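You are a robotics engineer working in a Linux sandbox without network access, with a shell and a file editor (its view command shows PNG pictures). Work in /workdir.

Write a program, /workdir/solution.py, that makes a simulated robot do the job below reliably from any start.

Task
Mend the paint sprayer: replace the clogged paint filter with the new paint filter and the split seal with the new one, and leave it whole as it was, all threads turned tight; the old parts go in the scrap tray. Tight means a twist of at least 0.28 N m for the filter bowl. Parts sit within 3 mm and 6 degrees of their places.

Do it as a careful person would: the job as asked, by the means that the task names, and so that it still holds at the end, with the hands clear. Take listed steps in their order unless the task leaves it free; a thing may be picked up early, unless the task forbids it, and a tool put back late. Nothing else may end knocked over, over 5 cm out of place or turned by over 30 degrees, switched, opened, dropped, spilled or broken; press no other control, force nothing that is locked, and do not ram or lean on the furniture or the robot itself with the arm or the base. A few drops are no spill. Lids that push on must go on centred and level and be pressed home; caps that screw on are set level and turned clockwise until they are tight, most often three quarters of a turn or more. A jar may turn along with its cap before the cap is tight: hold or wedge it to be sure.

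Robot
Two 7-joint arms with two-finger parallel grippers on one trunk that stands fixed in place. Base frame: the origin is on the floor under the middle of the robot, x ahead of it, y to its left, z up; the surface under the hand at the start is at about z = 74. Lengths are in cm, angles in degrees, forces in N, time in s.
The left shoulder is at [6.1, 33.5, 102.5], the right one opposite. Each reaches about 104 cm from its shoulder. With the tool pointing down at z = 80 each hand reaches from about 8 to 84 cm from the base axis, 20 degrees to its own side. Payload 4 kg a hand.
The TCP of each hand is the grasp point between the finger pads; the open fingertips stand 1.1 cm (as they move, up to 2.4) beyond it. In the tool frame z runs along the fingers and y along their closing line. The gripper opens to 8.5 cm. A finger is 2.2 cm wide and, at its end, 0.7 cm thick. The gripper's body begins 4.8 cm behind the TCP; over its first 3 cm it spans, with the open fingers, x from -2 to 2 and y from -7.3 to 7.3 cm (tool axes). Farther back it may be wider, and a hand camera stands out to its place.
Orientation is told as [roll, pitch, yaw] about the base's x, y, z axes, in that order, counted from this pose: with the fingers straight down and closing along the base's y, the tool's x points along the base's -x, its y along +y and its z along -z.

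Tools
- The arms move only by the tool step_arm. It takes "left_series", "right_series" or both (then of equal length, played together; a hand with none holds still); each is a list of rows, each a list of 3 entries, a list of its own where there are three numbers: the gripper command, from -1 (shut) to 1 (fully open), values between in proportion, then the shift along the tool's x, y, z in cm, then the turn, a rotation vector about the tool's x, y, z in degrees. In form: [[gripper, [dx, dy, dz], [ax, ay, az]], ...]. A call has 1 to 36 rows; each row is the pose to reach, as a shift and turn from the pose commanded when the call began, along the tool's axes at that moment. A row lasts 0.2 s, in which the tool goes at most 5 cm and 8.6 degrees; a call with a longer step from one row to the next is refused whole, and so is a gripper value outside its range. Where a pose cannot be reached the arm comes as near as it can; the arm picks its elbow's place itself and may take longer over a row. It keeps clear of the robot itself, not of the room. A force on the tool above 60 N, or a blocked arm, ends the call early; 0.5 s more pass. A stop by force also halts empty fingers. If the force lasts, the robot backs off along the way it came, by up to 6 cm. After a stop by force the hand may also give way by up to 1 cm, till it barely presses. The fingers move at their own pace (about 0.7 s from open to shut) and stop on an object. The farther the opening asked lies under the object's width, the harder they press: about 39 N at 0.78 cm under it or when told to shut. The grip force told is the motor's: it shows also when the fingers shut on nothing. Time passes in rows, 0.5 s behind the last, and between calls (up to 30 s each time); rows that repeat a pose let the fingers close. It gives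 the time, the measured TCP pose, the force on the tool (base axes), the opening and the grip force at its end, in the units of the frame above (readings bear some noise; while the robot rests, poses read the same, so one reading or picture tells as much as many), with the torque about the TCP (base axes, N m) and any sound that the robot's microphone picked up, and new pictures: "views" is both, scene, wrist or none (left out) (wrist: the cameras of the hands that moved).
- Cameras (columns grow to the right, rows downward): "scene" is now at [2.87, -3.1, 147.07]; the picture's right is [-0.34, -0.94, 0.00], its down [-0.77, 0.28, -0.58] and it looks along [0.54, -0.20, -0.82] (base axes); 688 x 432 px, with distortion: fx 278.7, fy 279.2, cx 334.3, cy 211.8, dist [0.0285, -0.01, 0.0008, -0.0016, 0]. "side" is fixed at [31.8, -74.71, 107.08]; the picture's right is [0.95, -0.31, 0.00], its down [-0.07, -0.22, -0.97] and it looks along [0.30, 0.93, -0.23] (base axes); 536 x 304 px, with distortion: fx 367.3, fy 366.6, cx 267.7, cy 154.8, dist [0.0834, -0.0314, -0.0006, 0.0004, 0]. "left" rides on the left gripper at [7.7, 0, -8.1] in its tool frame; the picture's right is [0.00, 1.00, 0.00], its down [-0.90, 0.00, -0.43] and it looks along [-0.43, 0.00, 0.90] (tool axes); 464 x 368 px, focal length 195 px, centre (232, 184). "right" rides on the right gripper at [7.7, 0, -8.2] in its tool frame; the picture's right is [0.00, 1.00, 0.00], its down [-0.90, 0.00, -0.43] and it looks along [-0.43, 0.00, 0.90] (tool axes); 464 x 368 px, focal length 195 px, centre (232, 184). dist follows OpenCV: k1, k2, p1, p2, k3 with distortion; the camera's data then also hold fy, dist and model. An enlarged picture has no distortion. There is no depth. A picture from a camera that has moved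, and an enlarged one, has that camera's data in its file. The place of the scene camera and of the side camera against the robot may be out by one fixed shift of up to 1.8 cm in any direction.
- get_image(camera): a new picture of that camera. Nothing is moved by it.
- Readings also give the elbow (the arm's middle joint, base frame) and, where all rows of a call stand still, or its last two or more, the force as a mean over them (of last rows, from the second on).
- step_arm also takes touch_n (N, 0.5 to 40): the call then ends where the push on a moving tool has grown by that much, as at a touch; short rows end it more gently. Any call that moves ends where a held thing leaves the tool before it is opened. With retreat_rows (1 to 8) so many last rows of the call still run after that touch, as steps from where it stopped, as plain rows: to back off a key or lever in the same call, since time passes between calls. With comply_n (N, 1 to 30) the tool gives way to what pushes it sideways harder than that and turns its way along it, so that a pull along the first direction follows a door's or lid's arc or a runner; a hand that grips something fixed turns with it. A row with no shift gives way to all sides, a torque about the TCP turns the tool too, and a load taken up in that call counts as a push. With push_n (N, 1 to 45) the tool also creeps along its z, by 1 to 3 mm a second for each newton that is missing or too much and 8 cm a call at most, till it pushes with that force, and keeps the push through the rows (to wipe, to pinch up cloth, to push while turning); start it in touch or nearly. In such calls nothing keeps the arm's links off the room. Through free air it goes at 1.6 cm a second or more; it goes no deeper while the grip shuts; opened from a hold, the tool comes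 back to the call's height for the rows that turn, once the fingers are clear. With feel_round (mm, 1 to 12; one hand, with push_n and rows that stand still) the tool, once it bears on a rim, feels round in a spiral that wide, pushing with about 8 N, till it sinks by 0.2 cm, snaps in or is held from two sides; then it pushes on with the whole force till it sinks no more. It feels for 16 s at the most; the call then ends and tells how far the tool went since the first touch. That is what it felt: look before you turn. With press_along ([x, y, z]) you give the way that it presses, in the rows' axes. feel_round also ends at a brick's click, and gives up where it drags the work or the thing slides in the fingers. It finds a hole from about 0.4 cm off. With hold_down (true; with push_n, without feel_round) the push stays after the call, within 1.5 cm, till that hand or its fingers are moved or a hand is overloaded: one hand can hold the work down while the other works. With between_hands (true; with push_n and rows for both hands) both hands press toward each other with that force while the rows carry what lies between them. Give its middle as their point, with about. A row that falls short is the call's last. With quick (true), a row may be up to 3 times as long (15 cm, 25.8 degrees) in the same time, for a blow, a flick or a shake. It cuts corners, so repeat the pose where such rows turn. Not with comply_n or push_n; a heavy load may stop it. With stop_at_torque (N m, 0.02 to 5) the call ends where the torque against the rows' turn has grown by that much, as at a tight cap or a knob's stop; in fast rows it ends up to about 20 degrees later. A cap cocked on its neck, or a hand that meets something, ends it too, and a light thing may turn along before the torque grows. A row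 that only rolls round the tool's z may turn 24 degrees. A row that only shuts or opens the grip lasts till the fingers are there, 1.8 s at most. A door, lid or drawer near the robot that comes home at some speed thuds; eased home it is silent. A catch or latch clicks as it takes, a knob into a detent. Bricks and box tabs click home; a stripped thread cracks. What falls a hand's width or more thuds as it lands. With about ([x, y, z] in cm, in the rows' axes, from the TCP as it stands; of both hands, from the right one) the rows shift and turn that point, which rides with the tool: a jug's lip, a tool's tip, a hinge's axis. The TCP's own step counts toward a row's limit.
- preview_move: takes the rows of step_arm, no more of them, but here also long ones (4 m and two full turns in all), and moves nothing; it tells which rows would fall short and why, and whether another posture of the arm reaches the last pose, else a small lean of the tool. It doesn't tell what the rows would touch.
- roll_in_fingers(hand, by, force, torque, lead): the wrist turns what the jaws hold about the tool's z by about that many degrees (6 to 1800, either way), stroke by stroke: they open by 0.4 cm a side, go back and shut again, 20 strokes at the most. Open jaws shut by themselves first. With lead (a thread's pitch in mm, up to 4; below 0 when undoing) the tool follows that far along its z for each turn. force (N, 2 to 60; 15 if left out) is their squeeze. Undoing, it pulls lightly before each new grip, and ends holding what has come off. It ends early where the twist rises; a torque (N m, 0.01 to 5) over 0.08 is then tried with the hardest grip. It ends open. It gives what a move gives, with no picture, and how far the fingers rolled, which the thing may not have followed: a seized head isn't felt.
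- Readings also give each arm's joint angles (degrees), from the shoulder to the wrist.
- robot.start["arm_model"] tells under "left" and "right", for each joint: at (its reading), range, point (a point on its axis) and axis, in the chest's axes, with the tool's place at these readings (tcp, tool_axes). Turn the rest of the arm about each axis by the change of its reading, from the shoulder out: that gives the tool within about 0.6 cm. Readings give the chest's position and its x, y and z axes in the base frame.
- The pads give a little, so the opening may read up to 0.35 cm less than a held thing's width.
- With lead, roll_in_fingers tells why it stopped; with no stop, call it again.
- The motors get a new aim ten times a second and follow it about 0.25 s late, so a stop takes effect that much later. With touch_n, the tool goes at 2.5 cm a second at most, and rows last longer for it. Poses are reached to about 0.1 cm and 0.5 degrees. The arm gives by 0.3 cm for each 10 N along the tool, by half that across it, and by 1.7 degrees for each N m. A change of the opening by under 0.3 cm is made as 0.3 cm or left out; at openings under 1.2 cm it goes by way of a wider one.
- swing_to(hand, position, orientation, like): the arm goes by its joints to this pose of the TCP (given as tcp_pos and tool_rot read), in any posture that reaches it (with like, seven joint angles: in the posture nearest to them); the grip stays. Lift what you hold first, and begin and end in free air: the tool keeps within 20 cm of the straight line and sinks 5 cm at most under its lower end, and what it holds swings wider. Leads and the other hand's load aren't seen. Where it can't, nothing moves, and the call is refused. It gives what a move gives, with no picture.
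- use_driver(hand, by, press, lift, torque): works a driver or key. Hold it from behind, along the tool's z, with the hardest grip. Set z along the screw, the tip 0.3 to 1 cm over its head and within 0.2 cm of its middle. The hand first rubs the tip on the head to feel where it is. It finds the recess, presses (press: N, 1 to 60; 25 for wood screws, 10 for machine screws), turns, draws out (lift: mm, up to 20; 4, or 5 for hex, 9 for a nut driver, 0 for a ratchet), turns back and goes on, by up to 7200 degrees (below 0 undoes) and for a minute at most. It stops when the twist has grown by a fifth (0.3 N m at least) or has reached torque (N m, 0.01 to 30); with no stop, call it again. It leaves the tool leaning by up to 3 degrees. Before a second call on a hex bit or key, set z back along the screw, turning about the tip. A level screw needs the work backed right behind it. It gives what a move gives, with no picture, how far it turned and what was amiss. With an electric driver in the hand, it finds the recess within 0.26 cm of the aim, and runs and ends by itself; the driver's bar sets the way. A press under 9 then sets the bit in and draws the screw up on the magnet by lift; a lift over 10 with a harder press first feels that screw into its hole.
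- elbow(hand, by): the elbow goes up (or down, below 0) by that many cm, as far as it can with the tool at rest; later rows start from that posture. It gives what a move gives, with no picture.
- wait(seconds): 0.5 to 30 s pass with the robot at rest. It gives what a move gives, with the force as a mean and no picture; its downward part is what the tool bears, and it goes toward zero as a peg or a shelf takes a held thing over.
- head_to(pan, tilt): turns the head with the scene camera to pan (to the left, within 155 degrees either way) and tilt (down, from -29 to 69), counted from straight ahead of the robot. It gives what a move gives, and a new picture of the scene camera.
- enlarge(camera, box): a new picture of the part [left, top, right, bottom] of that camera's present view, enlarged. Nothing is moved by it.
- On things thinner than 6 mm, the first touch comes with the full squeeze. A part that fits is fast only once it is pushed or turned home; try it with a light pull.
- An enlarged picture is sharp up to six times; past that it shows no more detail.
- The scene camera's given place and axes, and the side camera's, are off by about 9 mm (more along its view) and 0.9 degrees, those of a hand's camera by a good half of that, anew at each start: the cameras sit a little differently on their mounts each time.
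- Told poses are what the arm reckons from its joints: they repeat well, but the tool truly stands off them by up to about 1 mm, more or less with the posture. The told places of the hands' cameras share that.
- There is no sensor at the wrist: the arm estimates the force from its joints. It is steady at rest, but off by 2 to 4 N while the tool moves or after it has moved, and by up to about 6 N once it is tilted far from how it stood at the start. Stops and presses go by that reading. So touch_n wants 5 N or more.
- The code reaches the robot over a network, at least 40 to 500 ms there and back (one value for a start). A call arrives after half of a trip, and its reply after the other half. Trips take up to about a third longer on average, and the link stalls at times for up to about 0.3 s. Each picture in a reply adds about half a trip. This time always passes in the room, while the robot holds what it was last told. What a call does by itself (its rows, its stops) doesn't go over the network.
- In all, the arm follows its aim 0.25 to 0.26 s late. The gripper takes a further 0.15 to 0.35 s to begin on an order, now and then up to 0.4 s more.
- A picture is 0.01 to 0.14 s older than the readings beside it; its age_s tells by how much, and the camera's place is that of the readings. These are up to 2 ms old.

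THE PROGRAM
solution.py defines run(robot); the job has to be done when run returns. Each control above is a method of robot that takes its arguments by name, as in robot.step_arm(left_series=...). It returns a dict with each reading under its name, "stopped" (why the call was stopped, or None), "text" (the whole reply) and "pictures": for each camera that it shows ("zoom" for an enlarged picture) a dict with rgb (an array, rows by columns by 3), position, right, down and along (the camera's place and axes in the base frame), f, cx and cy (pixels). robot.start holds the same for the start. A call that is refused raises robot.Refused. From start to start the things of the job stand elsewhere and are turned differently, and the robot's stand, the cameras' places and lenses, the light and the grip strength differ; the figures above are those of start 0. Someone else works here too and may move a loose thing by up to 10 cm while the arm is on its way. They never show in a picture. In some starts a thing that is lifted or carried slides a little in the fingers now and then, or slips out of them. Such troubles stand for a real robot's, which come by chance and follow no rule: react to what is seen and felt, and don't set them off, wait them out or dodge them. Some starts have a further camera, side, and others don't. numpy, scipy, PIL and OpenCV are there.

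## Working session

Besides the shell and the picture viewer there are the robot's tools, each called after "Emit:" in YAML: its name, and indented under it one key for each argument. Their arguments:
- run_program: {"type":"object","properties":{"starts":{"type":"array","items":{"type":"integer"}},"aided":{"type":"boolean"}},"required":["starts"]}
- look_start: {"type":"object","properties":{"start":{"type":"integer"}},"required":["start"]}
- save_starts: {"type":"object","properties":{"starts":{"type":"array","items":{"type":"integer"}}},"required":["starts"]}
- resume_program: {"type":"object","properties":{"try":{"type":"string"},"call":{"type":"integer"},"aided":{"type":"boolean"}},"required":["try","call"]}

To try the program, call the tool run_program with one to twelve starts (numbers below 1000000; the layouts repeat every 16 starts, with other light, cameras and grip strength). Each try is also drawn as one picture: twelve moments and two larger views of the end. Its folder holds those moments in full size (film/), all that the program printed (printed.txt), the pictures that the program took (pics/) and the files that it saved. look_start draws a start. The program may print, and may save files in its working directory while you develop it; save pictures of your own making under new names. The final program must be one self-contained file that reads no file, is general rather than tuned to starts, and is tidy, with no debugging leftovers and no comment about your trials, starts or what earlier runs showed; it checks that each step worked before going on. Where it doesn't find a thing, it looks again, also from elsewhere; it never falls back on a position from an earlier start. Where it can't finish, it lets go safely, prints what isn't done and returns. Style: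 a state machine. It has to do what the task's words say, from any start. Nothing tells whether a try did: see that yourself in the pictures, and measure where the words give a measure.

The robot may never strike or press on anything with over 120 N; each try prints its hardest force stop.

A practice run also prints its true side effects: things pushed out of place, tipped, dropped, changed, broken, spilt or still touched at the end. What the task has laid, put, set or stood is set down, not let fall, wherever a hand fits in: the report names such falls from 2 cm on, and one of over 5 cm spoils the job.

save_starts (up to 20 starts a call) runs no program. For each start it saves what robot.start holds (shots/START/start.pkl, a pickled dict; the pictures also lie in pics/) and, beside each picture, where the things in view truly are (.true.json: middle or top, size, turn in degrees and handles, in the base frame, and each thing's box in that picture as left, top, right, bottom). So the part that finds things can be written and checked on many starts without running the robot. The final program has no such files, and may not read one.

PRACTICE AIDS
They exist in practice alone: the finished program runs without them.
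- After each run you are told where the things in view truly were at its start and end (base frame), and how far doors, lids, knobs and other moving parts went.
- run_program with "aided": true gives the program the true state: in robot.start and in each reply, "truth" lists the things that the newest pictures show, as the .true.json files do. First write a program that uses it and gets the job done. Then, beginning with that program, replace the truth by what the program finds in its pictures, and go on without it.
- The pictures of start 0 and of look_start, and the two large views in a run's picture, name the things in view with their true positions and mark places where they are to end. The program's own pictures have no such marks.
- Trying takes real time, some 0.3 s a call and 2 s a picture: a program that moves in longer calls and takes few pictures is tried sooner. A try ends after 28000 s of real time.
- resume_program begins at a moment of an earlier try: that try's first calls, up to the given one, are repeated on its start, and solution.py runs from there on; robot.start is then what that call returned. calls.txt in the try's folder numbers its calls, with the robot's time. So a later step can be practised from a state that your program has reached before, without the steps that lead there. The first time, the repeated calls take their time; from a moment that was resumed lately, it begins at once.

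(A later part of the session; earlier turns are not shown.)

Emit:
run_program:
  starts: [0,1,2,3,4,5,7,8,10,11,12,13]
  aided: true

```text
start 0: the program ran to its end; ended at 408 s after 123 calls; force stops 0; side effects: sprayer old filter on the floor; picture: runs/036_start0/film.png
truly, at the start (base frame, cm): new seal middle [66.5, -7.5, 76.6], turned 180.0 degrees; new paint filter middle [60.7, -2.3, 77.6], turned 95.0 degrees; filter bowl middle [59.0, 5.0, 84.6], turned -90.0 degrees; scrap tray top [50.8, -17.5, 74.4], turned -93.0 degrees; scrap tray middle [50.8, -17.5, 75.5], turned -93.0 degrees; tub of joint compound middle [52.0, -57.0, 93.5], turned -76.0 degrees
truly, at the end (base frame, cm): new seal middle [66.5, -7.6, 76.6], turned -180.0 degrees; new paint filter middle [83.7, -65.2, 28.9], turned 74.0 degrees; filter bowl middle [67.6, 0.1, 76.6], turned -73.0 degrees; clogged paint filter middle [30.4, 11.2, 1.2], turned 116.0 degrees; split seal middle [59.0, 5.0, 81.0], turned -88.0 degrees; scrap tray top [50.8, -17.5, 74.4], turned -94.0 degrees; tub of joint compound middle [52.0, -57.0, 93.5], turned -76.0 degrees; cup of water middle [51.0, -77.0, 93.5], turned -86.0 degrees; countertop sample middle [55.0, 39.5, 74.9], turned 3.0 degrees; brown mailer right front ear middle [49.8, 57.7, 74.1], turned to -0.0 degrees (shut 90.0, open 0.0); brown mailer right inner wall middle [59.0, 49.8, 74.1], turned to 0.0 degrees (shut 90.0, open 0.0); brown mailer right wall top middle [59.0, 53.3, 74.1], turned to 0.0 degrees (shut 90.0, open 0.0); brown mailer right outer wall middle [59.0, 56.9, 74.1], turned to 0.0 degrees (shut 90.0, open 0.0); brown mailer front wall middle [49.7, 70.0, 74.1], turned to 0.0 degrees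 (shut 90.0, open 0.0)
truly, parts that move: brown mailer right front ear turns from 90 (shut) to 0 (open) degrees: -0 at the start, -0 to -0 on the way, -0 at the end; brown mailer right inner wall turns from 90 (shut) to 0 (open) degrees: 0 at the start, 0 to 0 on the way, 0 at the end; brown mailer right wall top turns from 90 (shut) to 0 (open) degrees: 0 at the start, 0 to 0 on the way, 0 at the end; brown mailer right outer wall turns from 90 (shut) to 0 (open) degrees: 0 at the start, 0 to 0 on the way, 0 at the end; brown mailer front wall turns from 90 (shut) to 0 (open) degrees: 0 at the start, 0 to 0 on the way, 0 at the end; brown mailer right back ear turns from 90 (shut) to 0 (open) degrees: 0 at the start, 0 to 0 on the way, 0 at the end
take_off_bowl: dev drop
stand_bowl: no hand fits round the bowl
stand_bowl: no hand fits round the bowl
stand_bowl: no hand fits round the bowl
stand_bowl: no hand fits round the bowl
Not done: the clogged filter is not in the tray; the split seal is not in the tray; the new seal is not fitted; the new filter is not fitted; the bowl is not on; the bowl is not tight.

start 1: the program ran to its end; ended at 436 s after 124 calls; force stops 0; side effects: none; picture: runs/036_start1/film.png
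truly, at the start (base frame, cm): new seal middle [66.5, -7.5, 76.6], turned 180.0 degrees; new paint filter middle [65.7, 1.5, 77.6], turned -12.0 degrees; filter bowl middle [59.0, 5.0, 84.6], turned -90.0 degrees; scrap tray top [51.6, -6.8, 74.4], turned -175.0 degrees; scrap tray middle [51.6, -6.8, 75.5], turned -175.0 degrees; countertop sample middle [55.0, 39.5, 74.9], turned 3.0 degrees
truly, at the end (base frame, cm): new seal middle [66.5, -7.5, 76.6], turned 180.0 degrees; new paint filter middle [65.7, 1.5, 77.6], turned -12.0 degrees; filter bowl middle [59.7, 3.6, 85.3], turned -85.0 degrees; scrap tray top [51.6, -6.8, 74.4], turned -175.0 degrees; tub of joint compound middle [52.0, -57.0, 93.5], turned -76.0 degrees; cup of water middle [51.0, -77.0, 93.5], turned -86.0 degrees; countertop sample middle [55.0, 39.5, 74.9], turned 3.0 degrees; brown mailer right front ear middle [49.8, 57.7, 74.1], turned to -0.0 degrees (shut 90.0, open 0.0); compound mixer paddle middle [75.7, -62.0, 126.9], turned to -0.0 degrees (shut 0.0, open 360.0); brown mailer right inner wall middle [59.0, 49.8, 74.1], turned to 0.0 degrees (shut 90.0, open 0.0); brown mailer right wall top middle [59.0, 53.3, 74.1], turned to 0.0 degrees (shut 90.0, open 0.0); brown mailer right outer wall middle [59.0, 56.9, 74.1], turned to 0.0 degrees (shut 90.0, open 0.0); brown mailer front wall middle [49.7, 70.0, 74.1], turned to 0.0 degrees (shut 90.0, open 0.0)
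truly, parts that move: compound mixer paddle turns from 0 (shut) to 360 (open) degrees: -0 at the start, -0 to -0 on the way, -0 at the end; brown mailer right front ear turns from 90 (shut) to 0 (open) degrees: -0 at the start, -0 to -0 on the way, -0 at the end; brown mailer right inner wall turns from 90 (shut) to 0 (open) degrees: 0 at the start, 0 to 0 on the way, 0 at the end; brown mailer right wall top turns from 90 (shut) to 0 (open) degrees: 0 at the start, 0 to 0 on the way, 0 at the end; brown mailer right outer wall turns from 90 (shut) to 0 (open) degrees: 0 at the start, 0 to 0 on the way, 0 at the end; brown mailer front wall turns from 90 (shut) to 0 (open) degrees: 0 at the start, 0 to 0 on the way, 0 at the end; brown mailer right back ear turns from 90 (shut) to 0 (open) degrees: 0 at the start, 0 to 0 on the way, 0 at the end; brown mailer right lid wing turns from 90 (shut) to 0 (open) degrees: 0 at the start, 0 to 0 on the way, 0 at the end
take_off_bowl: dev drop
The bowl does not show anywhere.
Not done: the clogged filter is not in the tray; the split seal is not in the tray; the new seal is not fitted; the new filter is not fitted; the bowl is not on; the bowl is not tight.

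start 2: the program ran to its end; ended at 367 s after 123 calls; force stops 0; side effects: none; picture: runs/036_start2/film.png
truly, at the start (base frame, cm): new seal middle [66.5, -2.5, 76.6], turned 180.0 degrees; new paint filter middle [75.7, -11.0, 77.6], turned -57.0 degrees; filter bowl middle [59.0, 10.0, 84.6], turned -90.0 degrees; scrap tray top [71.1, 11.4, 74.4], turned 90.0 degrees
truly, at the end (base frame, cm): new seal middle [66.5, -2.5, 76.6], turned 180.0 degrees; new paint filter middle [75.7, -11.0, 77.6], turned -57.0 degrees; filter bowl middle [62.5, 34.9, 76.6], turned -89.0 degrees; clogged paint filter middle [59.0, 10.0, 84.4], turned -90.0 degrees; split seal middle [59.0, 10.0, 81.0], turned -90.0 degrees; scrap tray top [71.1, 11.4, 74.4], turned 90.0 degrees; tub of joint compound middle [52.0, -52.0, 93.5], turned -76.0 degrees; cup of water middle [51.0, -72.0, 93.5], turned -86.0 degrees; compound mixer paddle middle [75.7, -57.0, 126.9], turned to -0.0 degrees (shut 0.0, open 360.0); countertop sample middle [55.0, 44.5, 74.9], turned 3.0 degrees; brown mailer right front ear middle [49.8, 62.7, 74.1], turned to -0.0 degrees (shut 90.0, open 0.0); brown mailer right inner wall middle [59.0, 54.8, 74.1], turned to 0.0 degrees (shut 90.0, open 0.0); brown mailer right wall top middle [59.0, 58.3, 74.1], turned to 0.0 degrees (shut 90.0, open 0.0); brown mailer right outer wall middle [59.0, 61.9, 74.1], turned to 0.0 degrees (shut 90.0, open 0.0); door sample middle [70.0, 44.5, 74.9], turned -4.0 degrees
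truly, parts that move: compound mixer paddle turns from 0 (shut) to 360 (open) degrees: -0 at the start, -0 to -0 on the way, -0 at the end; brown mailer right front ear turns from 90 (shut) to 0 (open) degrees: -0 at the start, -0 to -0 on the way, -0 at the end; brown mailer right inner wall turns from 90 (shut) to 0 (open) degrees: 0 at the start, 0 to 0 on the way, 0 at the end; brown mailer right wall top turns from 90 (shut) to 0 (open) degrees: 0 at the start, 0 to 0 on the way, 0 at the end; brown mailer right outer wall turns from 90 (shut) to 0 (open) degrees: 0 at the start, 0 to 0 on the way, 0 at the end; brown mailer right back ear turns from 90 (shut) to 0 (open) degrees: 0 at the start, 0 to 0 on the way, 0 at the end; brown mailer right lid wing turns from 90 (shut) to 0 (open) degrees: 0 at the start, 0 to 0 on the way, 0 at the end
take_off_bowl: dev drop
stand_bowl: no hand fits round the bowl
stand_bowl: no hand fits round the bowl
stand_bowl: no hand fits round the bowl
stand_bowl: no hand fits round the bowl
Not done: the clogged filter is not in the tray; the split seal is not in the tray; the new seal is not fitted; the new filter is not fitted; the bowl is not on; the bowl is not tight.

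start 3: the program ran to its end; ended at 464 s after 157 calls; force stops 0; side effects: none; picture: runs/036_start3/film.png
truly, at the start (base frame, cm): new seal middle [66.5, -12.5, 76.6], turned 180.0 degrees; new paint filter middle [75.6, -0.6, 77.6], turned 28.0 degrees; filter bowl middle [59.0, 0.0, 84.6], turned -90.0 degrees; scrap tray top [61.3, -25.3, 74.4], turned -122.0 degrees; scrap tray middle [61.3, -25.3, 75.5], turned -122.0 degrees; countertop sample middle [55.0, 34.5, 74.9], turned 3.0 degrees
truly, at the end (base frame, cm): new seal middle [66.5, -12.5, 76.6], turned 180.0 degrees; new paint filter middle [76.2, -8.3, 75.2], turned 80.0 degrees; filter bowl middle [76.6, -6.5, 78.0], turned 152.0 degrees; clogged paint filter middle [59.0, 0.0, 84.4], turned -90.0 degrees; split seal middle [59.0, 0.0, 81.0], turned -90.0 degrees; scrap tray top [61.3, -25.3, 74.4], turned -122.0 degrees; tub of joint compound middle [52.0, -62.0, 93.5], turned -76.0 degrees; brown mailer right front ear middle [49.8, 52.7, 74.1], turned to -0.0 degrees (shut 90.0, open 0.0); countertop sample middle [55.0, 34.5, 74.9], turned 3.0 degrees; brown mailer right inner wall middle [59.0, 44.8, 74.1], turned to 0.0 degrees (shut 90.0, open 0.0); brown mailer right wall top middle [59.0, 48.3, 74.1], turned to 0.0 degrees (shut 90.0, open 0.0); brown mailer right outer wall middle [59.0, 51.9, 74.1], turned to 0.0 degrees (shut 90.0, open 0.0); cup of water middle [51.0, -82.0, 93.5], turned -86.0 degrees; brown mailer front wall middle [49.7, 65.0, 74.1], turned to 0.0 degrees (shut 90.0, open 0.0); brown mailer middle [59.0, 65.0, 74.1], turned -90.0 degrees
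truly, parts that move: brown mailer right front ear turns from 90 (shut) to 0 (open) degrees: -0 at the start, -0 to -0 on the way, -0 at the end; brown mailer right inner wall turns from 90 (shut) to 0 (open) degrees: 0 at the start, 0 to 0 on the way, 0 at the end; brown mailer right wall top turns from 90 (shut) to 0 (open) degrees: 0 at the start, 0 to 0 on the way, 0 at the end; brown mailer right outer wall turns from 90 (shut) to 0 (open) degrees: 0 at the start, 0 to 0 on the way, 0 at the end; brown mailer front wall turns from 90 (shut) to 0 (open) degrees: 0 at the start, 0 to 0 on the way, 0 at the end; brown mailer right back ear turns from 90 (shut) to 0 (open) degrees: 0 at the start, 0 to 0 on the way, 0 at the end
take_off_bowl: dev drop
stand_bowl: no hand fits round the bowl
stand_bowl: no hand fits round the bowl
stand_bowl: no hand fits round the bowl
stand_bowl: no hand fits round the bowl
Not done: the clogged filter is not in the tray; the split seal is not in the tray; the new seal is not fitted; the new filter is not fitted; the bowl is not on; the bowl is not tight.

start 4: the program ran to its end; ended at 419 s after 125 calls; force stops 0; side effects: sprayer bowl on the floor; picture: runs/036_start4/film.png
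truly, at the start (base frame, cm): new seal middle [66.5, -7.5, 76.6], turned 180.0 degrees; new paint filter middle [72.0, 1.2, 75.2], turned 1.0 degrees; filter bowl middle [59.0, 5.0, 84.6], turned -90.0 degrees; scrap tray top [52.1, -17.2, 74.4], turned -82.0 degrees; scrap tray middle [52.1, -17.2, 75.5], turned -82.0 degrees; tub of joint compound middle [52.0, -57.0, 93.5], turned -76.0 degrees
truly, at the end (base frame, cm): new seal middle [66.5, -7.5, 76.6], turned 180.0 degrees; new paint filter middle [72.0, 1.2, 75.2], turned 1.0 degrees; filter bowl middle [21.2, 27.4, 2.6], turned 67.0 degrees; clogged paint filter middle [59.0, 5.0, 84.4], turned -90.0 degrees; split seal middle [59.0, 5.0, 81.0], turned -90.0 degrees; scrap tray top [52.1, -17.2, 74.4], turned -82.0 degrees; tub of joint compound middle [52.0, -57.0, 93.5], turned -76.0 degrees; cup of water middle [51.0, -77.0, 93.5], turned -86.0 degrees; countertop sample middle [55.0, 39.5, 74.9], turned 3.0 degrees; brown mailer right front ear middle [49.8, 57.7, 74.1], turned to -0.0 degrees (shut 90.0, open 0.0); brown mailer right inner wall middle [59.0, 49.8, 74.1], turned to 0.0 degrees (shut 90.0, open 0.0); brown mailer right wall top middle [59.0, 53.3, 74.1], turned to 0.0 degrees (shut 90.0, open 0.0); brown mailer right outer wall middle [59.0, 56.9, 74.1], turned to 0.0 degrees (shut 90.0, open 0.0); brown mailer front wall middle [49.7, 70.0, 74.1], turned to 0.0 degrees (shut 90.0, open 0.0)
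truly, parts that move: brown mailer right front ear turns from 90 (shut) to 0 (open) degrees: -0 at the start, -0 to -0 on the way, -0 at the end; brown mailer right inner wall turns from 90 (shut) to 0 (open) degrees: 0 at the start, 0 to 0 on the way, 0 at the end; brown mailer right wall top turns from 90 (shut) to 0 (open) degrees: 0 at the start, 0 to 0 on the way, 0 at the end; brown mailer right outer wall turns from 90 (shut) to 0 (open) degrees: 0 at the start, 0 to 0 on the way, 0 at the end; brown mailer front wall turns from 90 (shut) to 0 (open) degrees: 0 at the start, 0 to 0 on the way, 0 at the end; brown mailer right back ear turns from 90 (shut) to 0 (open) degrees: 0 at the start, 0 to 0 on the way, 0 at the end; brown mailer right lid wing turns from 90 (shut) to 0 (open) degrees: 0 at the start, 0 to 0 on the way, 0 at the end
take_off_bowl: dev drop
The bowl does not show anywhere.
Not done: the clogged filter is not in the tray; the split seal is not in the tray; the new seal is not fitted; the new filter is not fitted; the bowl is not on; the bowl is not tight.

start 5: the program ran to its end; ended at 505 s after 151 calls; force stops 0; side effects: sprayer old filter on the floor; sprayer bowl on the floor; picture: runs/036_start5/film.png
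truly, at the start (base frame, cm): new seal middle [66.5, -12.5, 76.6], turned -180.0 degrees; new paint filter middle [51.5, 1.6, 77.6], turned -99.0 degrees; filter bowl middle [59.0, 0.0, 84.6], turned -90.0 degrees; scrap tray top [53.2, -11.6, 74.4], turned -98.0 degrees; countertop sample middle [55.0, 34.5, 74.9], turned 3.0 degrees; scrap tray middle [53.2, -11.6, 75.5], turned -98.0 degrees
truly, at the end (base frame, cm): new seal middle [66.5, -12.5, 76.6], turned -180.0 degrees; new paint filter middle [51.5, 1.6, 77.6], turned -99.0 degrees; filter bowl middle [53.5, -21.0, 2.6], turned -165.0 degrees; clogged paint filter middle [33.8, 12.8, 1.2], turned -73.0 degrees; split seal middle [58.9, 0.0, 81.0], turned -92.0 degrees; scrap tray top [53.2, -11.6, 74.4], turned -98.0 degrees; tub of joint compound middle [52.0, -62.0, 93.5], turned -76.0 degrees; brown mailer right front ear middle [49.7, 52.8, 74.1], turned to -0.0 degrees (shut 90.0, open 0.0); countertop sample middle [55.0, 34.5, 74.9], turned 3.0 degrees; brown mailer right inner wall middle [59.0, 44.8, 74.1], turned to 0.0 degrees (shut 90.0, open 0.0); brown mailer right wall top middle [59.0, 48.3, 74.1], turned to 0.0 degrees (shut 90.0, open 0.0); brown mailer right outer wall middle [59.0, 51.9, 74.1], turned to 0.0 degrees (shut 90.0, open 0.0); cup of water middle [51.0, -82.0, 93.5], turned -86.0 degrees; compound mixer paddle middle [75.8, -67.0, 126.9], turned to -0.0 degrees (shut 0.0, open 360.0); brown mailer front wall middle [49.6, 65.0, 74.1], turned to 0.0 degrees (shut 90.0, open 0.0); brown mailer middle [59.0, 65.0, 74.1], turned -90.0 degrees
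truly, parts that move: compound mixer paddle turns from 0 (shut) to 360 (open) degrees: -0 at the start, -0 to -0 on the way, -0 at the end; brown mailer right front ear turns from 90 (shut) to 0 (open) degrees: -0 at the start, -0 to -0 on the way, -0 at the end; brown mailer right inner wall turns from 90 (shut) to 0 (open) degrees: 0 at the start, 0 to 0 on the way, 0 at the end; brown mailer right wall top turns from 90 (shut) to 0 (open) degrees: 0 at the start, 0 to 0 on the way, 0 at the end; brown mailer right outer wall turns from 90 (shut) to 0 (open) degrees: 0 at the start, 0 to 0 on the way, 0 at the end; brown mailer front wall turns from 90 (shut) to 0 (open) degrees: 0 at the start, 0 to 0 on the way, 0 at the end; brown mailer right back ear turns from 90 (shut) to 0 (open) degrees: 0 at the start, 0 to 0 on the way, 0 at the end; brown mailer right lid wing turns from 90 (shut) to 0 (open) degrees: 0 at the start, 0 to 0 on the way, 0 at the end
take_off_bowl: dev drop
stand_bowl: the bowl is not where it was
The bowl does not show anywhere.
Not done: the clogged filter is not in the tray; the split seal is not in the tray; the new seal is not fitted; the new filter is not fitted; the bowl is not on; the bowl is not tight.

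start 7: the program ran to its end; ended at 354 s after 102 calls; force stops 0; side effects: sprayer old filter is still touched; picture: runs/036_start7/film.png
truly, at the start (base frame, cm): new seal middle [66.5, 12.5, 76.6], turned 180.0 degrees; new paint filter middle [56.6, 32.3, 78.4], turned -32.0 degrees; filter bowl middle [59.0, 25.0, 84.6], turned -90.0 degrees; scrap tray top [53.7, 9.0, 74.4], turned -122.0 degrees; scrap tray middle [53.7, 9.0, 75.5], turned -122.0 degrees; tub of joint compound middle [52.0, -37.0, 93.5], turned -76.0 degrees; countertop sample middle [55.0, 59.5, 74.9], turned 3.0 degrees
truly, at the end (base frame, cm): new seal middle [66.5, 12.5, 76.6], turned 180.0 degrees; new paint filter middle [56.6, 32.3, 78.4], turned -32.0 degrees; filter bowl middle [72.4, 25.4, 79.4], turned -131.0 degrees; split seal middle [59.0, 25.0, 81.0], turned -90.0 degrees; scrap tray top [53.7, 9.0, 74.4], turned -122.0 degrees; tub of joint compound middle [52.0, -37.0, 93.5], turned -76.0 degrees; cup of water middle [51.0, -57.0, 93.5], turned -86.0 degrees; countertop sample middle [55.0, 59.5, 74.9], turned 3.0 degrees
truly, parts that move: brown mailer right inner wall turns from 90 (shut) to 0 (open) degrees: 0 at the start, 0 to 0 on the way, 0 at the end; brown mailer right wall top turns from 90 (shut) to 0 (open) degrees: 0 at the start, 0 to 0 on the way, 0 at the end; brown mailer right outer wall turns from 90 (shut) to 0 (open) degrees: 0 at the start, 0 to 0 on the way, 0 at the end; brown mailer right back ear turns from 90 (shut) to 0 (open) degrees: 0 at the start, 0 to 0 on the way, 0 at the end; brown mailer right front ear turns from 90 (shut) to 0 (open) degrees: -0 at the start, -0 to -0 on the way, -0 at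 the end; brown mailer front wall turns from 90 (shut) to 0 (open) degrees: 0 at the start, 0 to 0 on the way, 0 at the end
take_off_bowl: dev drop
The bowl does not show anywhere.
Not done: the clogged filter is not in the tray; the split seal is not in the tray; the new seal is not fitted; the new filter is not fitted; the bowl is not on; the bowl is not tight.

start 8: the program ran to its end; ended at 414 s after 130 calls; force stops 0; side effects: sprayer old filter on the floor; picture: runs/036_start8/film.png
truly, at the start (base frame, cm): new seal middle [66.5, -7.5, 76.6], turned 180.0 degrees; new paint filter middle [75.9, -10.2, 78.8], turned -151.0 degrees; filter bowl middle [59.0, 5.0, 84.6], turned -90.0 degrees; scrap tray top [53.9, -11.3, 74.4], turned -109.0 degrees; scrap tray middle [53.9, -11.3, 75.5], turned -109.0 degrees; tub of joint compound middle [52.0, -57.0, 93.5], turned -76.0 degrees
truly, at the end (base frame, cm): new seal middle [66.5, -7.5, 76.6], turned 180.0 degrees; new paint filter middle [75.9, -10.2, 78.8], turned -151.0 degrees; filter bowl middle [63.6, 7.4, 80.0], turned -71.0 degrees; clogged paint filter middle [51.6, -23.1, 1.2], turned 167.0 degrees; split seal middle [58.9, 5.0, 81.0], turned -90.0 degrees; scrap tray top [53.9, -11.3, 74.4], turned -109.0 degrees; tub of joint compound middle [52.0, -57.0, 93.5], turned -76.0 degrees; cup of water middle [51.0, -77.0, 93.5], turned -86.0 degrees; countertop sample middle [55.0, 39.5, 74.9], turned 3.0 degrees; brown mailer right front ear middle [49.8, 57.7, 74.1], turned to -0.0 degrees (shut 90.0, open 0.0); compound mixer paddle middle [75.7, -62.0, 126.9], turned to -0.0 degrees (shut 0.0, open 360.0); brown mailer right inner wall middle [59.0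, 49.8, 74.1], turned to 0.0 degrees (shut 90.0, open 0.0); brown mailer right wall top middle [59.0, 53.3, 74.1], turned to 0.0 degrees (shut 90.0, open 0.0); brown mailer right outer wall middle [59.0, 56.9, 74.1], turned to 0.0 degrees (shut 90.0, open 0.0); brown mailer front wall middle [49.7, 70.0, 74.1], turned to 0.0 degrees (shut 90.0, open 0.0)
truly, parts that move: compound mixer paddle turns from 0 (shut) to 360 (open) degrees: -0 at the start, -0 to -0 on the way, -0 at the end; brown mailer right front ear turns from 90 (shut) to 0 (open) degrees: -0 at the start, -0 to -0 on the way, -0 at the end; brown mailer right inner wall turns from 90 (shut) to 0 (open) degrees: 0 at the start, 0 to 0 on the way, 0 at the end; brown mailer right wall top turns from 90 (shut) to 0 (open) degrees: 0 at the start, 0 to 0 on the way, 0 at the end; brown mailer right outer wall turns from 90 (shut) to 0 (open) degrees: 0 at the start, 0 to 0 on the way, 0 at the end; brown mailer front wall turns from 90 (shut) to 0 (open) degrees: 0 at the start, 0 to 0 on the way, 0 at the end; brown mailer right back ear turns from 90 (shut) to 0 (open) degrees: 0 at the start, 0 to 0 on the way, 0 at the end; brown mailer right lid wing turns from 90 (shut) to 0 (open) degrees: 0 at the start, 0 to 0 on the way, 0 at the end
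take_off_bowl: dev drop
The bowl does not show anywhere.
Not done: the clogged filter is not in the tray; the split seal is not in the tray; the new seal is not fitted; the new filter is not fitted; the bowl is not on; the bowl is not tight.

start 10: the program ran to its end; ended at 440 s after 148 calls; force stops 0; side effects: none; picture: runs/036_start10/film.png
truly, at the start (base frame, cm): new seal middle [66.5, -7.5, 76.6], turned 180.0 degrees; new paint filter middle [75.4, 2.0, 77.6], turned 89.0 degrees; filter bowl middle [59.0, 5.0, 84.6], turned -90.0 degrees; scrap tray top [51.6, -17.0, 74.4], turned -93.0 degrees; scrap tray middle [51.6, -17.0, 75.5], turned -93.0 degrees; tub of joint compound middle [52.0, -57.0, 93.5], turned -76.0 degrees
truly, at the end (base frame, cm): new seal middle [66.5, -7.5, 76.6], turned 180.0 degrees; new paint filter middle [80.7, -0.1, 75.2], turned -109.0 degrees; filter bowl middle [74.9, 2.9, 76.6], turned -66.0 degrees; clogged paint filter middle [59.0, 5.0, 84.4], turned -90.0 degrees; split seal middle [59.0, 5.0, 81.0], turned -90.0 degrees; scrap tray top [51.6, -17.0, 74.4], turned -93.0 degrees; tub of joint compound middle [52.0, -57.0, 93.5], turned -76.0 degrees; cup of water middle [51.0, -77.0, 93.5], turned -86.0 degrees; countertop sample middle [55.0, 39.5, 74.9], turned 3.0 degrees; brown mailer right front ear middle [49.8, 57.7, 74.1], turned to -0.0 degrees (shut 90.0, open 0.0); brown mailer right inner wall middle [59.0, 49.8, 74.1], turned to 0.0 degrees (shut 90.0, open 0.0); brown mailer right wall top middle [59.0, 53.3, 74.1], turned to 0.0 degrees (shut 90.0, open 0.0); brown mailer right outer wall middle [59.0, 56.9, 74.1], turned to 0.0 degrees (shut 90.0, open 0.0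); brown mailer front wall middle [49.7, 70.0, 74.1], turned to 0.0 degrees (shut 90.0, open 0.0)
truly, parts that move: brown mailer right front ear turns from 90 (shut) to 0 (open) degrees: -0 at the start, -0 to -0 on the way, -0 at the end; brown mailer right inner wall turns from 90 (shut) to 0 (open) degrees: 0 at the start, 0 to 0 on the way, 0 at the end; brown mailer right wall top turns from 90 (shut) to 0 (open) degrees: 0 at the start, 0 to 0 on the way, 0 at the end; brown mailer right outer wall turns from 90 (shut) to 0 (open) degrees: 0 at the start, 0 to 0 on the way, 0 at the end; brown mailer front wall turns from 90 (shut) to 0 (open) degrees: 0 at the start, 0 to 0 on the way, 0 at the end; brown mailer right back ear turns from 90 (shut) to 0 (open) degrees: 0 at the start, 0 to 0 on the way, 0 at the end
take_off_bowl: dev drop
stand_bowl: no hand fits round the bowl
stand_bowl: no hand fits round the bowl
stand_bowl: no hand fits round the bowl
stand_bowl: no hand fits round the bowl
Not done: the clogged filter is not in the tray; the split seal is not in the tray; the new seal is not fitted; the new filter is not fitted; the bowl is not on; the bowl is not tight.

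start 11: the program crashed; ended at 389 s after 140 calls; force stops 0; side effects: sprayer seal is still touched; picture: runs/036_start11/film.png
truly, at the start (base frame, cm): new seal middle [66.5, -2.5, 76.6], turned 180.0 degrees; new paint filter middle [70.9, 2.5, 77.6], turned -135.0 degrees; filter bowl middle [59.0, 10.0, 84.6], turned -90.0 degrees; scrap tray top [54.3, -2.3, 74.4], turned -112.0 degrees; scrap tray middle [54.3, -2.3, 75.5], turned -112.0 degrees; tub of joint compound middle [52.0, -52.0, 93.5], turned -76.0 degrees
truly, at the end (base frame, cm): new seal middle [57.5, 8.6, 85.5], turned -150.0 degrees; new paint filter middle [70.9, 2.5, 77.6], turned -135.0 degrees; filter bowl middle [67.7, 11.7, 79.4], turned -111.0 degrees; clogged paint filter middle [53.4, 1.5, 75.6], turned -115.0 degrees; split seal middle [53.2, -5.2, 74.6], turned -73.0 degrees; scrap tray top [54.3, -2.3, 74.4], turned -112.0 degrees; scrap tray middle [54.3, -2.3, 75.5], turned -112.0 degrees; leaflet middle [90.2, 8.8, 87.3], turned -83.0 degrees; countertop sample middle [55.0, 44.5, 74.9], turned 3.0 degrees; door sample middle [70.0, 44.5, 74.9], turned -4.0 degrees; brown mailer right front ear middle [49.8, 62.7, 74.1], turned to -0.0 degrees (shut 90.0, open 0.0); brown mailer right inner wall middle [59.0, 54.8, 74.1], turned to 0.0 degrees (shut 90.0, open 0.0); brown mailer right wall top middle [59.0, 58.3, 74.1], turned to 0.0 degrees (shut 90.0, open 0.0); brown mailer right outer wall middle [59.0, 61.9, 74.1], turned to 0.0 degrees (shut 90.0, open 0.0)
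truly, parts that move: compound mixer paddle turns from 0 (shut) to 360 (open) degrees: -0 at the start, -0 to -0 on the way, -0 at the end; brown mailer right front ear turns from 90 (shut) to 0 (open) degrees: -0 at the start, -0 to -0 on the way, -0 at the end; brown mailer right inner wall turns from 90 (shut) to 0 (open) degrees: 0 at the start, 0 to 0 on the way, 0 at the end; brown mailer right wall top turns from 90 (shut) to 0 (open) degrees: 0 at the start, 0 to 0 on the way, 0 at the end; brown mailer right outer wall turns from 90 (shut) to 0 (open) degrees: 0 at the start, 0 to 0 on the way, 0 at the end; brown mailer right back ear turns from 90 (shut) to 0 (open) degrees: 0 at the start, 0 to 0 on the way, 0 at the end
take_off_bowl: dev drop
scrap_filter: the old filter is not in the fingers
Traceback (most recent call last):
  File "solution.py", line 2186, in run
    _run(robot)
    ~~~~^^^^^^^
  File "solution.py", line 2141, in run
    if RESUME is None: job=Job(Tap(robot)); job.run()
                                            ~~~~~~~^^
  File "solution.py", line 1802, in run
    state = getattr(self, state)()
  File "solution.py", line 2000, in fit_seal
    return self.fit_new("new seal", 0.09)
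           ~~~~~~~~~~~~^^^^^^^^^^^^^^^^^^
  File "solution.py", line 2008, in fit_new
    self.fit(arm, HOVER, tolerance)
    ~~~~~~~~^^^^^^^^^^^^^^^^^^^^^^^
  File "solution.py", line 1699, in fit
    foot = self.sight(arm)
  File "solution.py", line 1744, in sight
    view = self.measure_load(arm, ball(bench.neck(NECK_SEAT), 2.8))
  File "solution.py", line 1733, in measure_load
    view = arm.look(np.concatenate([*(ball(load.end(end), load.radius + 0.7) for end in (1, -1)), *others]), False)
TypeError: look() takes from 1 to 2 positional arguments but 3 were given

start 12: the program ran to its end; ended at 358 s after 121 calls; force stops 0; side effects: none; picture: runs/036_start12/film.png
truly, at the start (base frame, cm): new seal middle [66.5, -12.5, 76.6], turned 180.0 degrees; new paint filter middle [66.0, 4.1, 77.6], turned -125.0 degrees; filter bowl middle [59.0, 0.0, 84.6], turned -90.0 degrees; scrap tray top [52.1, -20.4, 74.4], turned -78.0 degrees; scrap tray middle [52.1, -20.4, 75.5], turned -78.0 degrees; countertop sample middle [55.0, 34.5, 74.9], turned 3.0 degrees
truly, at the end (base frame, cm): new seal middle [66.5, -12.5, 76.6], turned 180.0 degrees; new paint filter middle [66.0, 4.1, 77.6], turned -125.0 degrees; filter bowl middle [61.0, 28.0, 76.6], turned -115.0 degrees; clogged paint filter middle [59.0, 0.0, 84.4], turned -90.0 degrees; split seal middle [59.0, 0.0, 81.0], turned -90.0 degrees; scrap tray top [52.1, -20.4, 74.4], turned -78.0 degrees; tub of joint compound middle [52.0, -62.0, 93.5], turned -76.0 degrees; brown mailer right front ear middle [49.8, 52.7, 74.1], turned to -0.0 degrees (shut 90.0, open 0.0); countertop sample middle [54.8, 34.7, 74.9], turned 4.0 degrees; brown mailer right inner wall middle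 [59.0, 44.8, 74.1], turned to 0.0 degrees (shut 90.0, open 0.0); brown mailer right wall top middle [59.0, 48.3, 74.1], turned to 0.0 degrees (shut 90.0, open 0.0); brown mailer right outer wall middle [59.0, 51.9, 74.1], turned to 0.0 degrees (shut 90.0, open 0.0); cup of water middle [51.0, -82.0, 93.5], turned -86.0 degrees; brown mailer front wall middle [49.7, 65.0, 74.1], turned to 0.0 degrees (shut 90.0, open 0.0); compound mixer paddle middle [75.7, -67.0, 126.9], turned to -0.0 degrees (shut 0.0, open 360.0); brown mailer middle [59.0, 65.0, 74.1], turned -90.0 degrees
truly, parts that move: compound mixer paddle turns from 0 (shut) to 360 (open) degrees: -0 at the start, -0 to -0 on the way, -0 at the end; brown mailer right front ear turns from 90 (shut) to 0 (open) degrees: -0 at the start, -0 to -0 on the way, -0 at the end; brown mailer right inner wall turns from 90 (shut) to 0 (open) degrees: 0 at the start, 0 to 0 on the way, 0 at the end; brown mailer right wall top turns from 90 (shut) to 0 (open) degrees: 0 at the start, 0 to 0 on the way, 0 at the end; brown mailer right outer wall turns from 90 (shut) to 0 (open) degrees: 0 at the start, 0 to 0 on the way, 0 at the end; brown mailer front wall turns from 90 (shut) to 0 (open) degrees: 0 at the start, 0 to 0 on the way, 0 at the end; brown mailer right back ear turns from 90 (shut) to 0 (open) degrees: 0 at the start, 0 to 0 on the way, 0 at the end; brown mailer right lid wing turns from 90 (shut) to 0 (open) degrees: 0 at the start, 0 to 0 on the way, 0 at the end
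take_off_bowl: dev drop
stand_bowl: no hand fits round the bowl
stand_bowl: no hand fits round the bowl
stand_bowl: no hand fits round the bowl
stand_bowl: no hand fits round the bowl
Not done: the clogged filter is not in the tray; the split seal is not in the tray; the new seal is not fitted; the new filter is not fitted; the bowl is not on; the bowl is not tight.

start 13: the program crashed; ended at 338 s after 100 calls; force stops 0; side effects: sprayer tray tipped; sprayer bowl is still touched; sprayer tray is still touched; picture: runs/036_start13/film.png
truly, at the start (base frame, cm): new seal middle [71.5, -2.5, 76.6], turned 180.0 degrees; new paint filter middle [71.7, -11.1, 77.6], turned 119.0 degrees; filter bowl middle [64.0, 10.0, 84.6], turned -90.0 degrees; scrap tray top [58.0, -11.3, 74.4], turned -110.0 degrees
truly, at the end (base frame, cm): new seal middle [71.5, -2.5, 76.6], turned 180.0 degrees; new paint filter middle [71.7, -11.1, 77.6], turned 119.0 degrees; filter bowl middle [54.1, 31.6, 83.5], turned 65.0 degrees; clogged paint filter middle [64.0, 10.0, 84.4], turned -90.0 degrees; split seal middle [64.1, 10.0, 81.0], turned -90.0 degrees; scrap tray top [46.0, 36.1, 83.5], turned 165.0 degrees; scrap tray middle [45.7, 35.0, 83.4], turned 165.0 degrees; countertop sample middle [60.0, 44.5, 74.9], turned 3.0 degrees; tub of joint compound middle [57.0, -52.0, 93.5], turned -76.0 degrees; door sample middle [75.0, 44.5, 74.9], turned -4.0 degrees; brown mailer right inner wall middle [64.0, 54.8, 74.1], turned to 0.0 degrees (shut 90.0, open 0.0); brown mailer right wall top middle [64.0, 58.3, 74.1], turned to 0.0 degrees (shut 90.0, open 0.0); cup of water middle [56.0, -72.0, 93.5], turned -86.0 degrees; brown mailer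 right front ear middle [54.8, 62.7, 74.1], turned to -0.0 degrees (shut 90.0, open 0.0); brown mailer right outer wall middle [64.0, 61.9, 74.1], turned to 0.0 degrees (shut 90.0, open 0.0); brown mailer right back ear middle [73.3, 62.7, 74.1], turned to 0.0 degrees (shut 90.0, open 0.0)
truly, parts that move: compound mixer paddle turns from 0 (shut) to 360 (open) degrees: -0 at the start, -0 to -0 on the way, -0 at the end; brown mailer right front ear turns from 90 (shut) to 0 (open) degrees: -0 at the start, -0 to -0 on the way, -0 at the end; brown mailer right inner wall turns from 90 (shut) to 0 (open) degrees: 0 at the start, 0 to 0 on the way, 0 at the end; brown mailer right wall top turns from 90 (shut) to 0 (open) degrees: 0 at the start, 0 to 0 on the way, 0 at the end; brown mailer right outer wall turns from 90 (shut) to 0 (open) degrees: 0 at the start, 0 to 0 on the way, 0 at the end; brown mailer right back ear turns from 90 (shut) to 0 (open) degrees: 0 at the start, 0 to 0 on the way, 0 at the end
take_off_bowl: dev drop
Traceback (most recent call last):
  File "solution.py", line 2186, in run
    _run(robot)
    ~~~~^^^^^^^
  File "solution.py", line 2141, in run
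    if RESUME is None: job=Job(Tap(robot)); job.run()
                                            ~~~~~~~^^
  File "solution.py", line 1802, in run
    state = getattr(self, state)()
  File "solution.py", line 1962, in stand_bowl
    self.put_aside(self.take("bowl", targets, grips=LYING_BOWL_GRIPS), targets)
    ~~~~~~~~~~~~~~^^^^^^^^^^^^^^^^^^^^^^^^^^^^^^^^^^^^^^^^^^^^^^^^^^^^^^^^^^^^^
  File "solution.py", line 1677, in put_aside
    if self.measure_load(arm) is not None:
       ~~~~~~~~~~~~~~~~~^^^^^
  File "solution.py", line 1733, in measure_load
    view = arm.look(np.concatenate([*(ball(load.end(end), load.radius + 0.7) for end in (1, -1)), *others]), False)
TypeError: look() takes from 1 to 2 positional arguments but 3 were given
```

```bash
cd /workdir && sed -i 's/\*others\]), False)/*others]),\n                        past_load=False)/' src/60_work.py && for s in 7 13 5; do echo == $s; awk '/DROPPED/{f=1} f' runs/036_start$s/log.txt | grep -v "STATE decide" | cut -c1-170 | head -16; done; for s in 0 2 3 10 12; do grep -h "LOCATED bowl" runs/036_start$s/log.txt | head -1; ls runs/036_start$s | grep stand | head -1; done
```

```text
== 7
[ 67  270.3   9.0] DROPPED bowl 0.21 [62.38 25.82 95.89]
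[ 67  270.3   9.0] PRINT take_off_bowl: dev drop
[ 67  270.3   9.0] STATE recover
[ 72  283.0   9.0] STATE find_part
[ 80  295.8  12.7] see bowl [75.1  31.18 76.66] [ 0.45  0.89 -0.05] 0.54 2 truth ([72.4, 25.4, 79.4], 180)
[ 82  299.6  16.6] see bowl [60.3  28.83 76.67] [-0.03  1.    0.  ] 0.6 5 truth ([72.4, 25.4, 79.4], 180)
[ 84  306.2  17.4] see bowl [60.5  29.44 77.02] [0.01 1.   0.01] 0.38 1 truth ([72.4, 25.4, 79.4], 180)
[ 86  309.3  18.1] see bowl [60.4  28.84 77.59] [-0.03  0.99 -0.12] 0.35 1 truth ([72.4, 25.4, 79.4], 180)
[ 88  312.5  20.3] see bowl [54.32 59.18 76.39] [-0.99 -0.12  0.05] 0.65 4 truth ([72.4, 25.4, 79.4], 180)
[ 90  317.2  21.6] see bowl [53.32 59.32 75.93] [-1.   -0.05 -0.  ] 0.49 3 truth ([72.4, 25.4, 79.4], 180)
[ 93  327.1  22.9] see bowl [53.1  60.3  77.15] [-1.   -0.04 -0.01] 0.44 3 truth ([72.4, 25.4, 79.4], 180)
[ 95  333.5  26.1] see bowl [92.89 39.28 77.23] [-0.86 -0.5  -0.09] 0.39 2 truth ([72.4, 25.4, 79.4], 180)
[ 97  338.5  27.7] see bowl [67.09 12.74 77.27] [-0.98  0.13 -0.16] 0.48 2 truth ([72.4, 25.4, 79.4], 180)
[ 99  344.1  29.9] see bowl [55.19 59.2  77.23] [-1.   -0.03  0.  ] 0.55 4 truth ([72.4, 25.4, 79.4], 180)
[ 99  344.1  29.9] LOCATED bowl False   truth ([72.4, 25.4, 79.4], 180)
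[ 99  344.1  29.9] PRINT The bowl does not show anywhere.
== 13
[ 73  277.9   8.0] DROPPED bowl 0.44 [50.32  4.07 95.9 ]
[ 73  277.9   8.0] PRINT take_off_bowl: dev drop
[ 73  277.9   8.0] STATE recover
[ 78  289.0   8.0] STATE find_part
[ 80  292.5   9.1] see bowl [56.19 -5.92 75.89] [-0.88 -0.48 -0.01] 0.84 2 truth ([56.0, -5.9, 76.6], 91)
[ 82  295.6  11.0] see bowl [56.2  -6.03 76.18] [-0.88 -0.48 -0.01] 0.65 5 truth ([56.0, -5.9, 76.6], 91)
[ 82  295.6  11.0] LOCATED bowl True [56.2  -6.03 76.18] [-0.88 -0.48 -0.01] truth ([56.0, -5.9, 76.6], 91)
[ 82  295.6  11.0] STATE stand_bowl
[ 84  300.5  12.5] GRIP bowl left slant -55 at [52.12 -8.24 76.89] lean [ 17. -31.] hd -151 posture [  14.9   59.7 -123.7   56.2] risk 4.4 part [56.2  -6.03 76.18] truth 
[ 86  309.0  12.6] POSTURE left [52.28 -8.3  81.33] [82.6, 63.2, 49.9, 76.3, -9.8, 48.3, -78.4] [  15.   63. -120.   54.]
[ 87  309.0  12.7] see bowl [56.22 -5.86 76.3 ] [-0.87 -0.49 -0.01] 0.55 1 truth ([56.0, -5.9, 76.6], 91)
[100  337.9  13.0] HOVER bowl [53.97 31.63 79.4 ] [0. 0. 1.] lean [ 53. -14.] hd 75 posture [24.5 76.5 26.9 63.1] risk 0.8 open 5.18
[100  337.9  13.0] Traceback (most recent call last):
  File "solution.py", line 2141, in run
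    if RESUME is None: job=Job(Tap(robot)); job.run()
                                            ~~~~~~~^^
== 5
[ 72  296.0   9.0] DROPPED bowl 0.26 [62.3  -2.38 95.93]
[ 72  296.0   9.0] PRINT take_off_bowl: dev drop
[ 72  296.0   9.0] STATE recover
[ 76  304.5   9.0] STATE find_part
[ 81  316.6  10.3] see bowl [ 67.45 -11.2   76.67] [-1.    0.03  0.09] 0.53 1 truth ([53.5, -21.0, 2.6], 91)
[ 84  325.4  11.9] see bowl [ 90.94 -19.22  76.62] [ 0.89  0.45 -0.  ] 0.5 2 truth ([53.5, -21.0, 2.6], 91)
[ 86  329.7  13.6] see bowl [ 66.5  -11.36  77.7 ] [-0.96  0.03 -0.26] 0.49 2 truth ([53.5, -21.0, 2.6], 91)
[ 88  334.6  18.2] see bowl [60.21 -0.64 85.72] [-0.07 -0.01  1.  ] 0.45 7 truth ([53.5, -21.0, 2.6], 91)
[ 91  345.9  21.4] see bowl [54.42 34.17 76.62] [-0.99 -0.13  0.04] 0.65 5 truth ([53.5, -21.0, 2.6], 91)
[ 93  351.9  22.7] see bowl [53.4  34.24 76.07] [-1.   -0.06 -0.  ] 0.48 3 truth ([53.5, -21.0, 2.6], 91)
[ 95  357.6  23.8] see bowl [55.15 34.37 76.57] [-1.   -0.03 -0.  ] 0.42 3 truth ([53.5, -21.0, 2.6], 91)
[ 98  365.8  25.1] see bowl [ 68.22 -11.97  76.59] [-0.99  0.06  0.09] 0.45 1 truth ([53.5, -21.0, 2.6], 91)
[100  369.4  26.8] see bowl [ 50.4  -38.86  76.43] [ 0.13  0.99 -0.02] 0.45 2 truth ([53.5, -21.0, 2.6], 91)
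[103  377.1  29.3] see bowl [54.99 34.33 76.96] [-1.   -0.03  0.  ] 0.64 3 truth ([53.5, -21.0, 2.6], 91)
[105  382.3  30.4] see bowl [54.76 34.41 75.87] [-0.99 -0.09  0.08] 0.56 2 truth ([53.5, -21.0, 2.6], 91)
[105  382.3  30.4] LOCATED bowl True [54.76 34.41 75.87] [-0.99 -0.09  0.08] truth ([53.5, -21.0, 2.6], 91)
[ 81  305.3  11.0] LOCATED bowl True [67.59  0.23 76.49] [-0.98 -0.21  0.  ] truth ([67.6, 0.1, 76.6], 91)
snap_100_stand_bowl.pkl
[ 81  283.9  12.7] LOCATED bowl True [62.57 34.82 76.49] [-1.   -0.03  0.  ] truth ([62.5, 34.9, 76.6], 91)
snap_102_stand_bowl.pkl
[ 81  289.8  13.1] LOCATED bowl True [76.67 -6.9  77.37] [ 0.56  0.78 -0.29] truth ([76.6, -6.5, 78.0], 109)
snap_110_stand_bowl.pkl
[ 80  284.6  11.9] LOCATED bowl True [74.6   2.77 76.49] [0.9  0.43 0.  ] truth ([74.9, 2.9, 76.6], 91)
snap_101_stand_bowl.pkl
[ 82  285.7  13.4] LOCATED bowl True [61.11 27.85 76.49] [-0.9   0.43  0.  ] truth ([61.0, 28.0, 76.6], 91)
snap_100_stand_bowl.pkl
```

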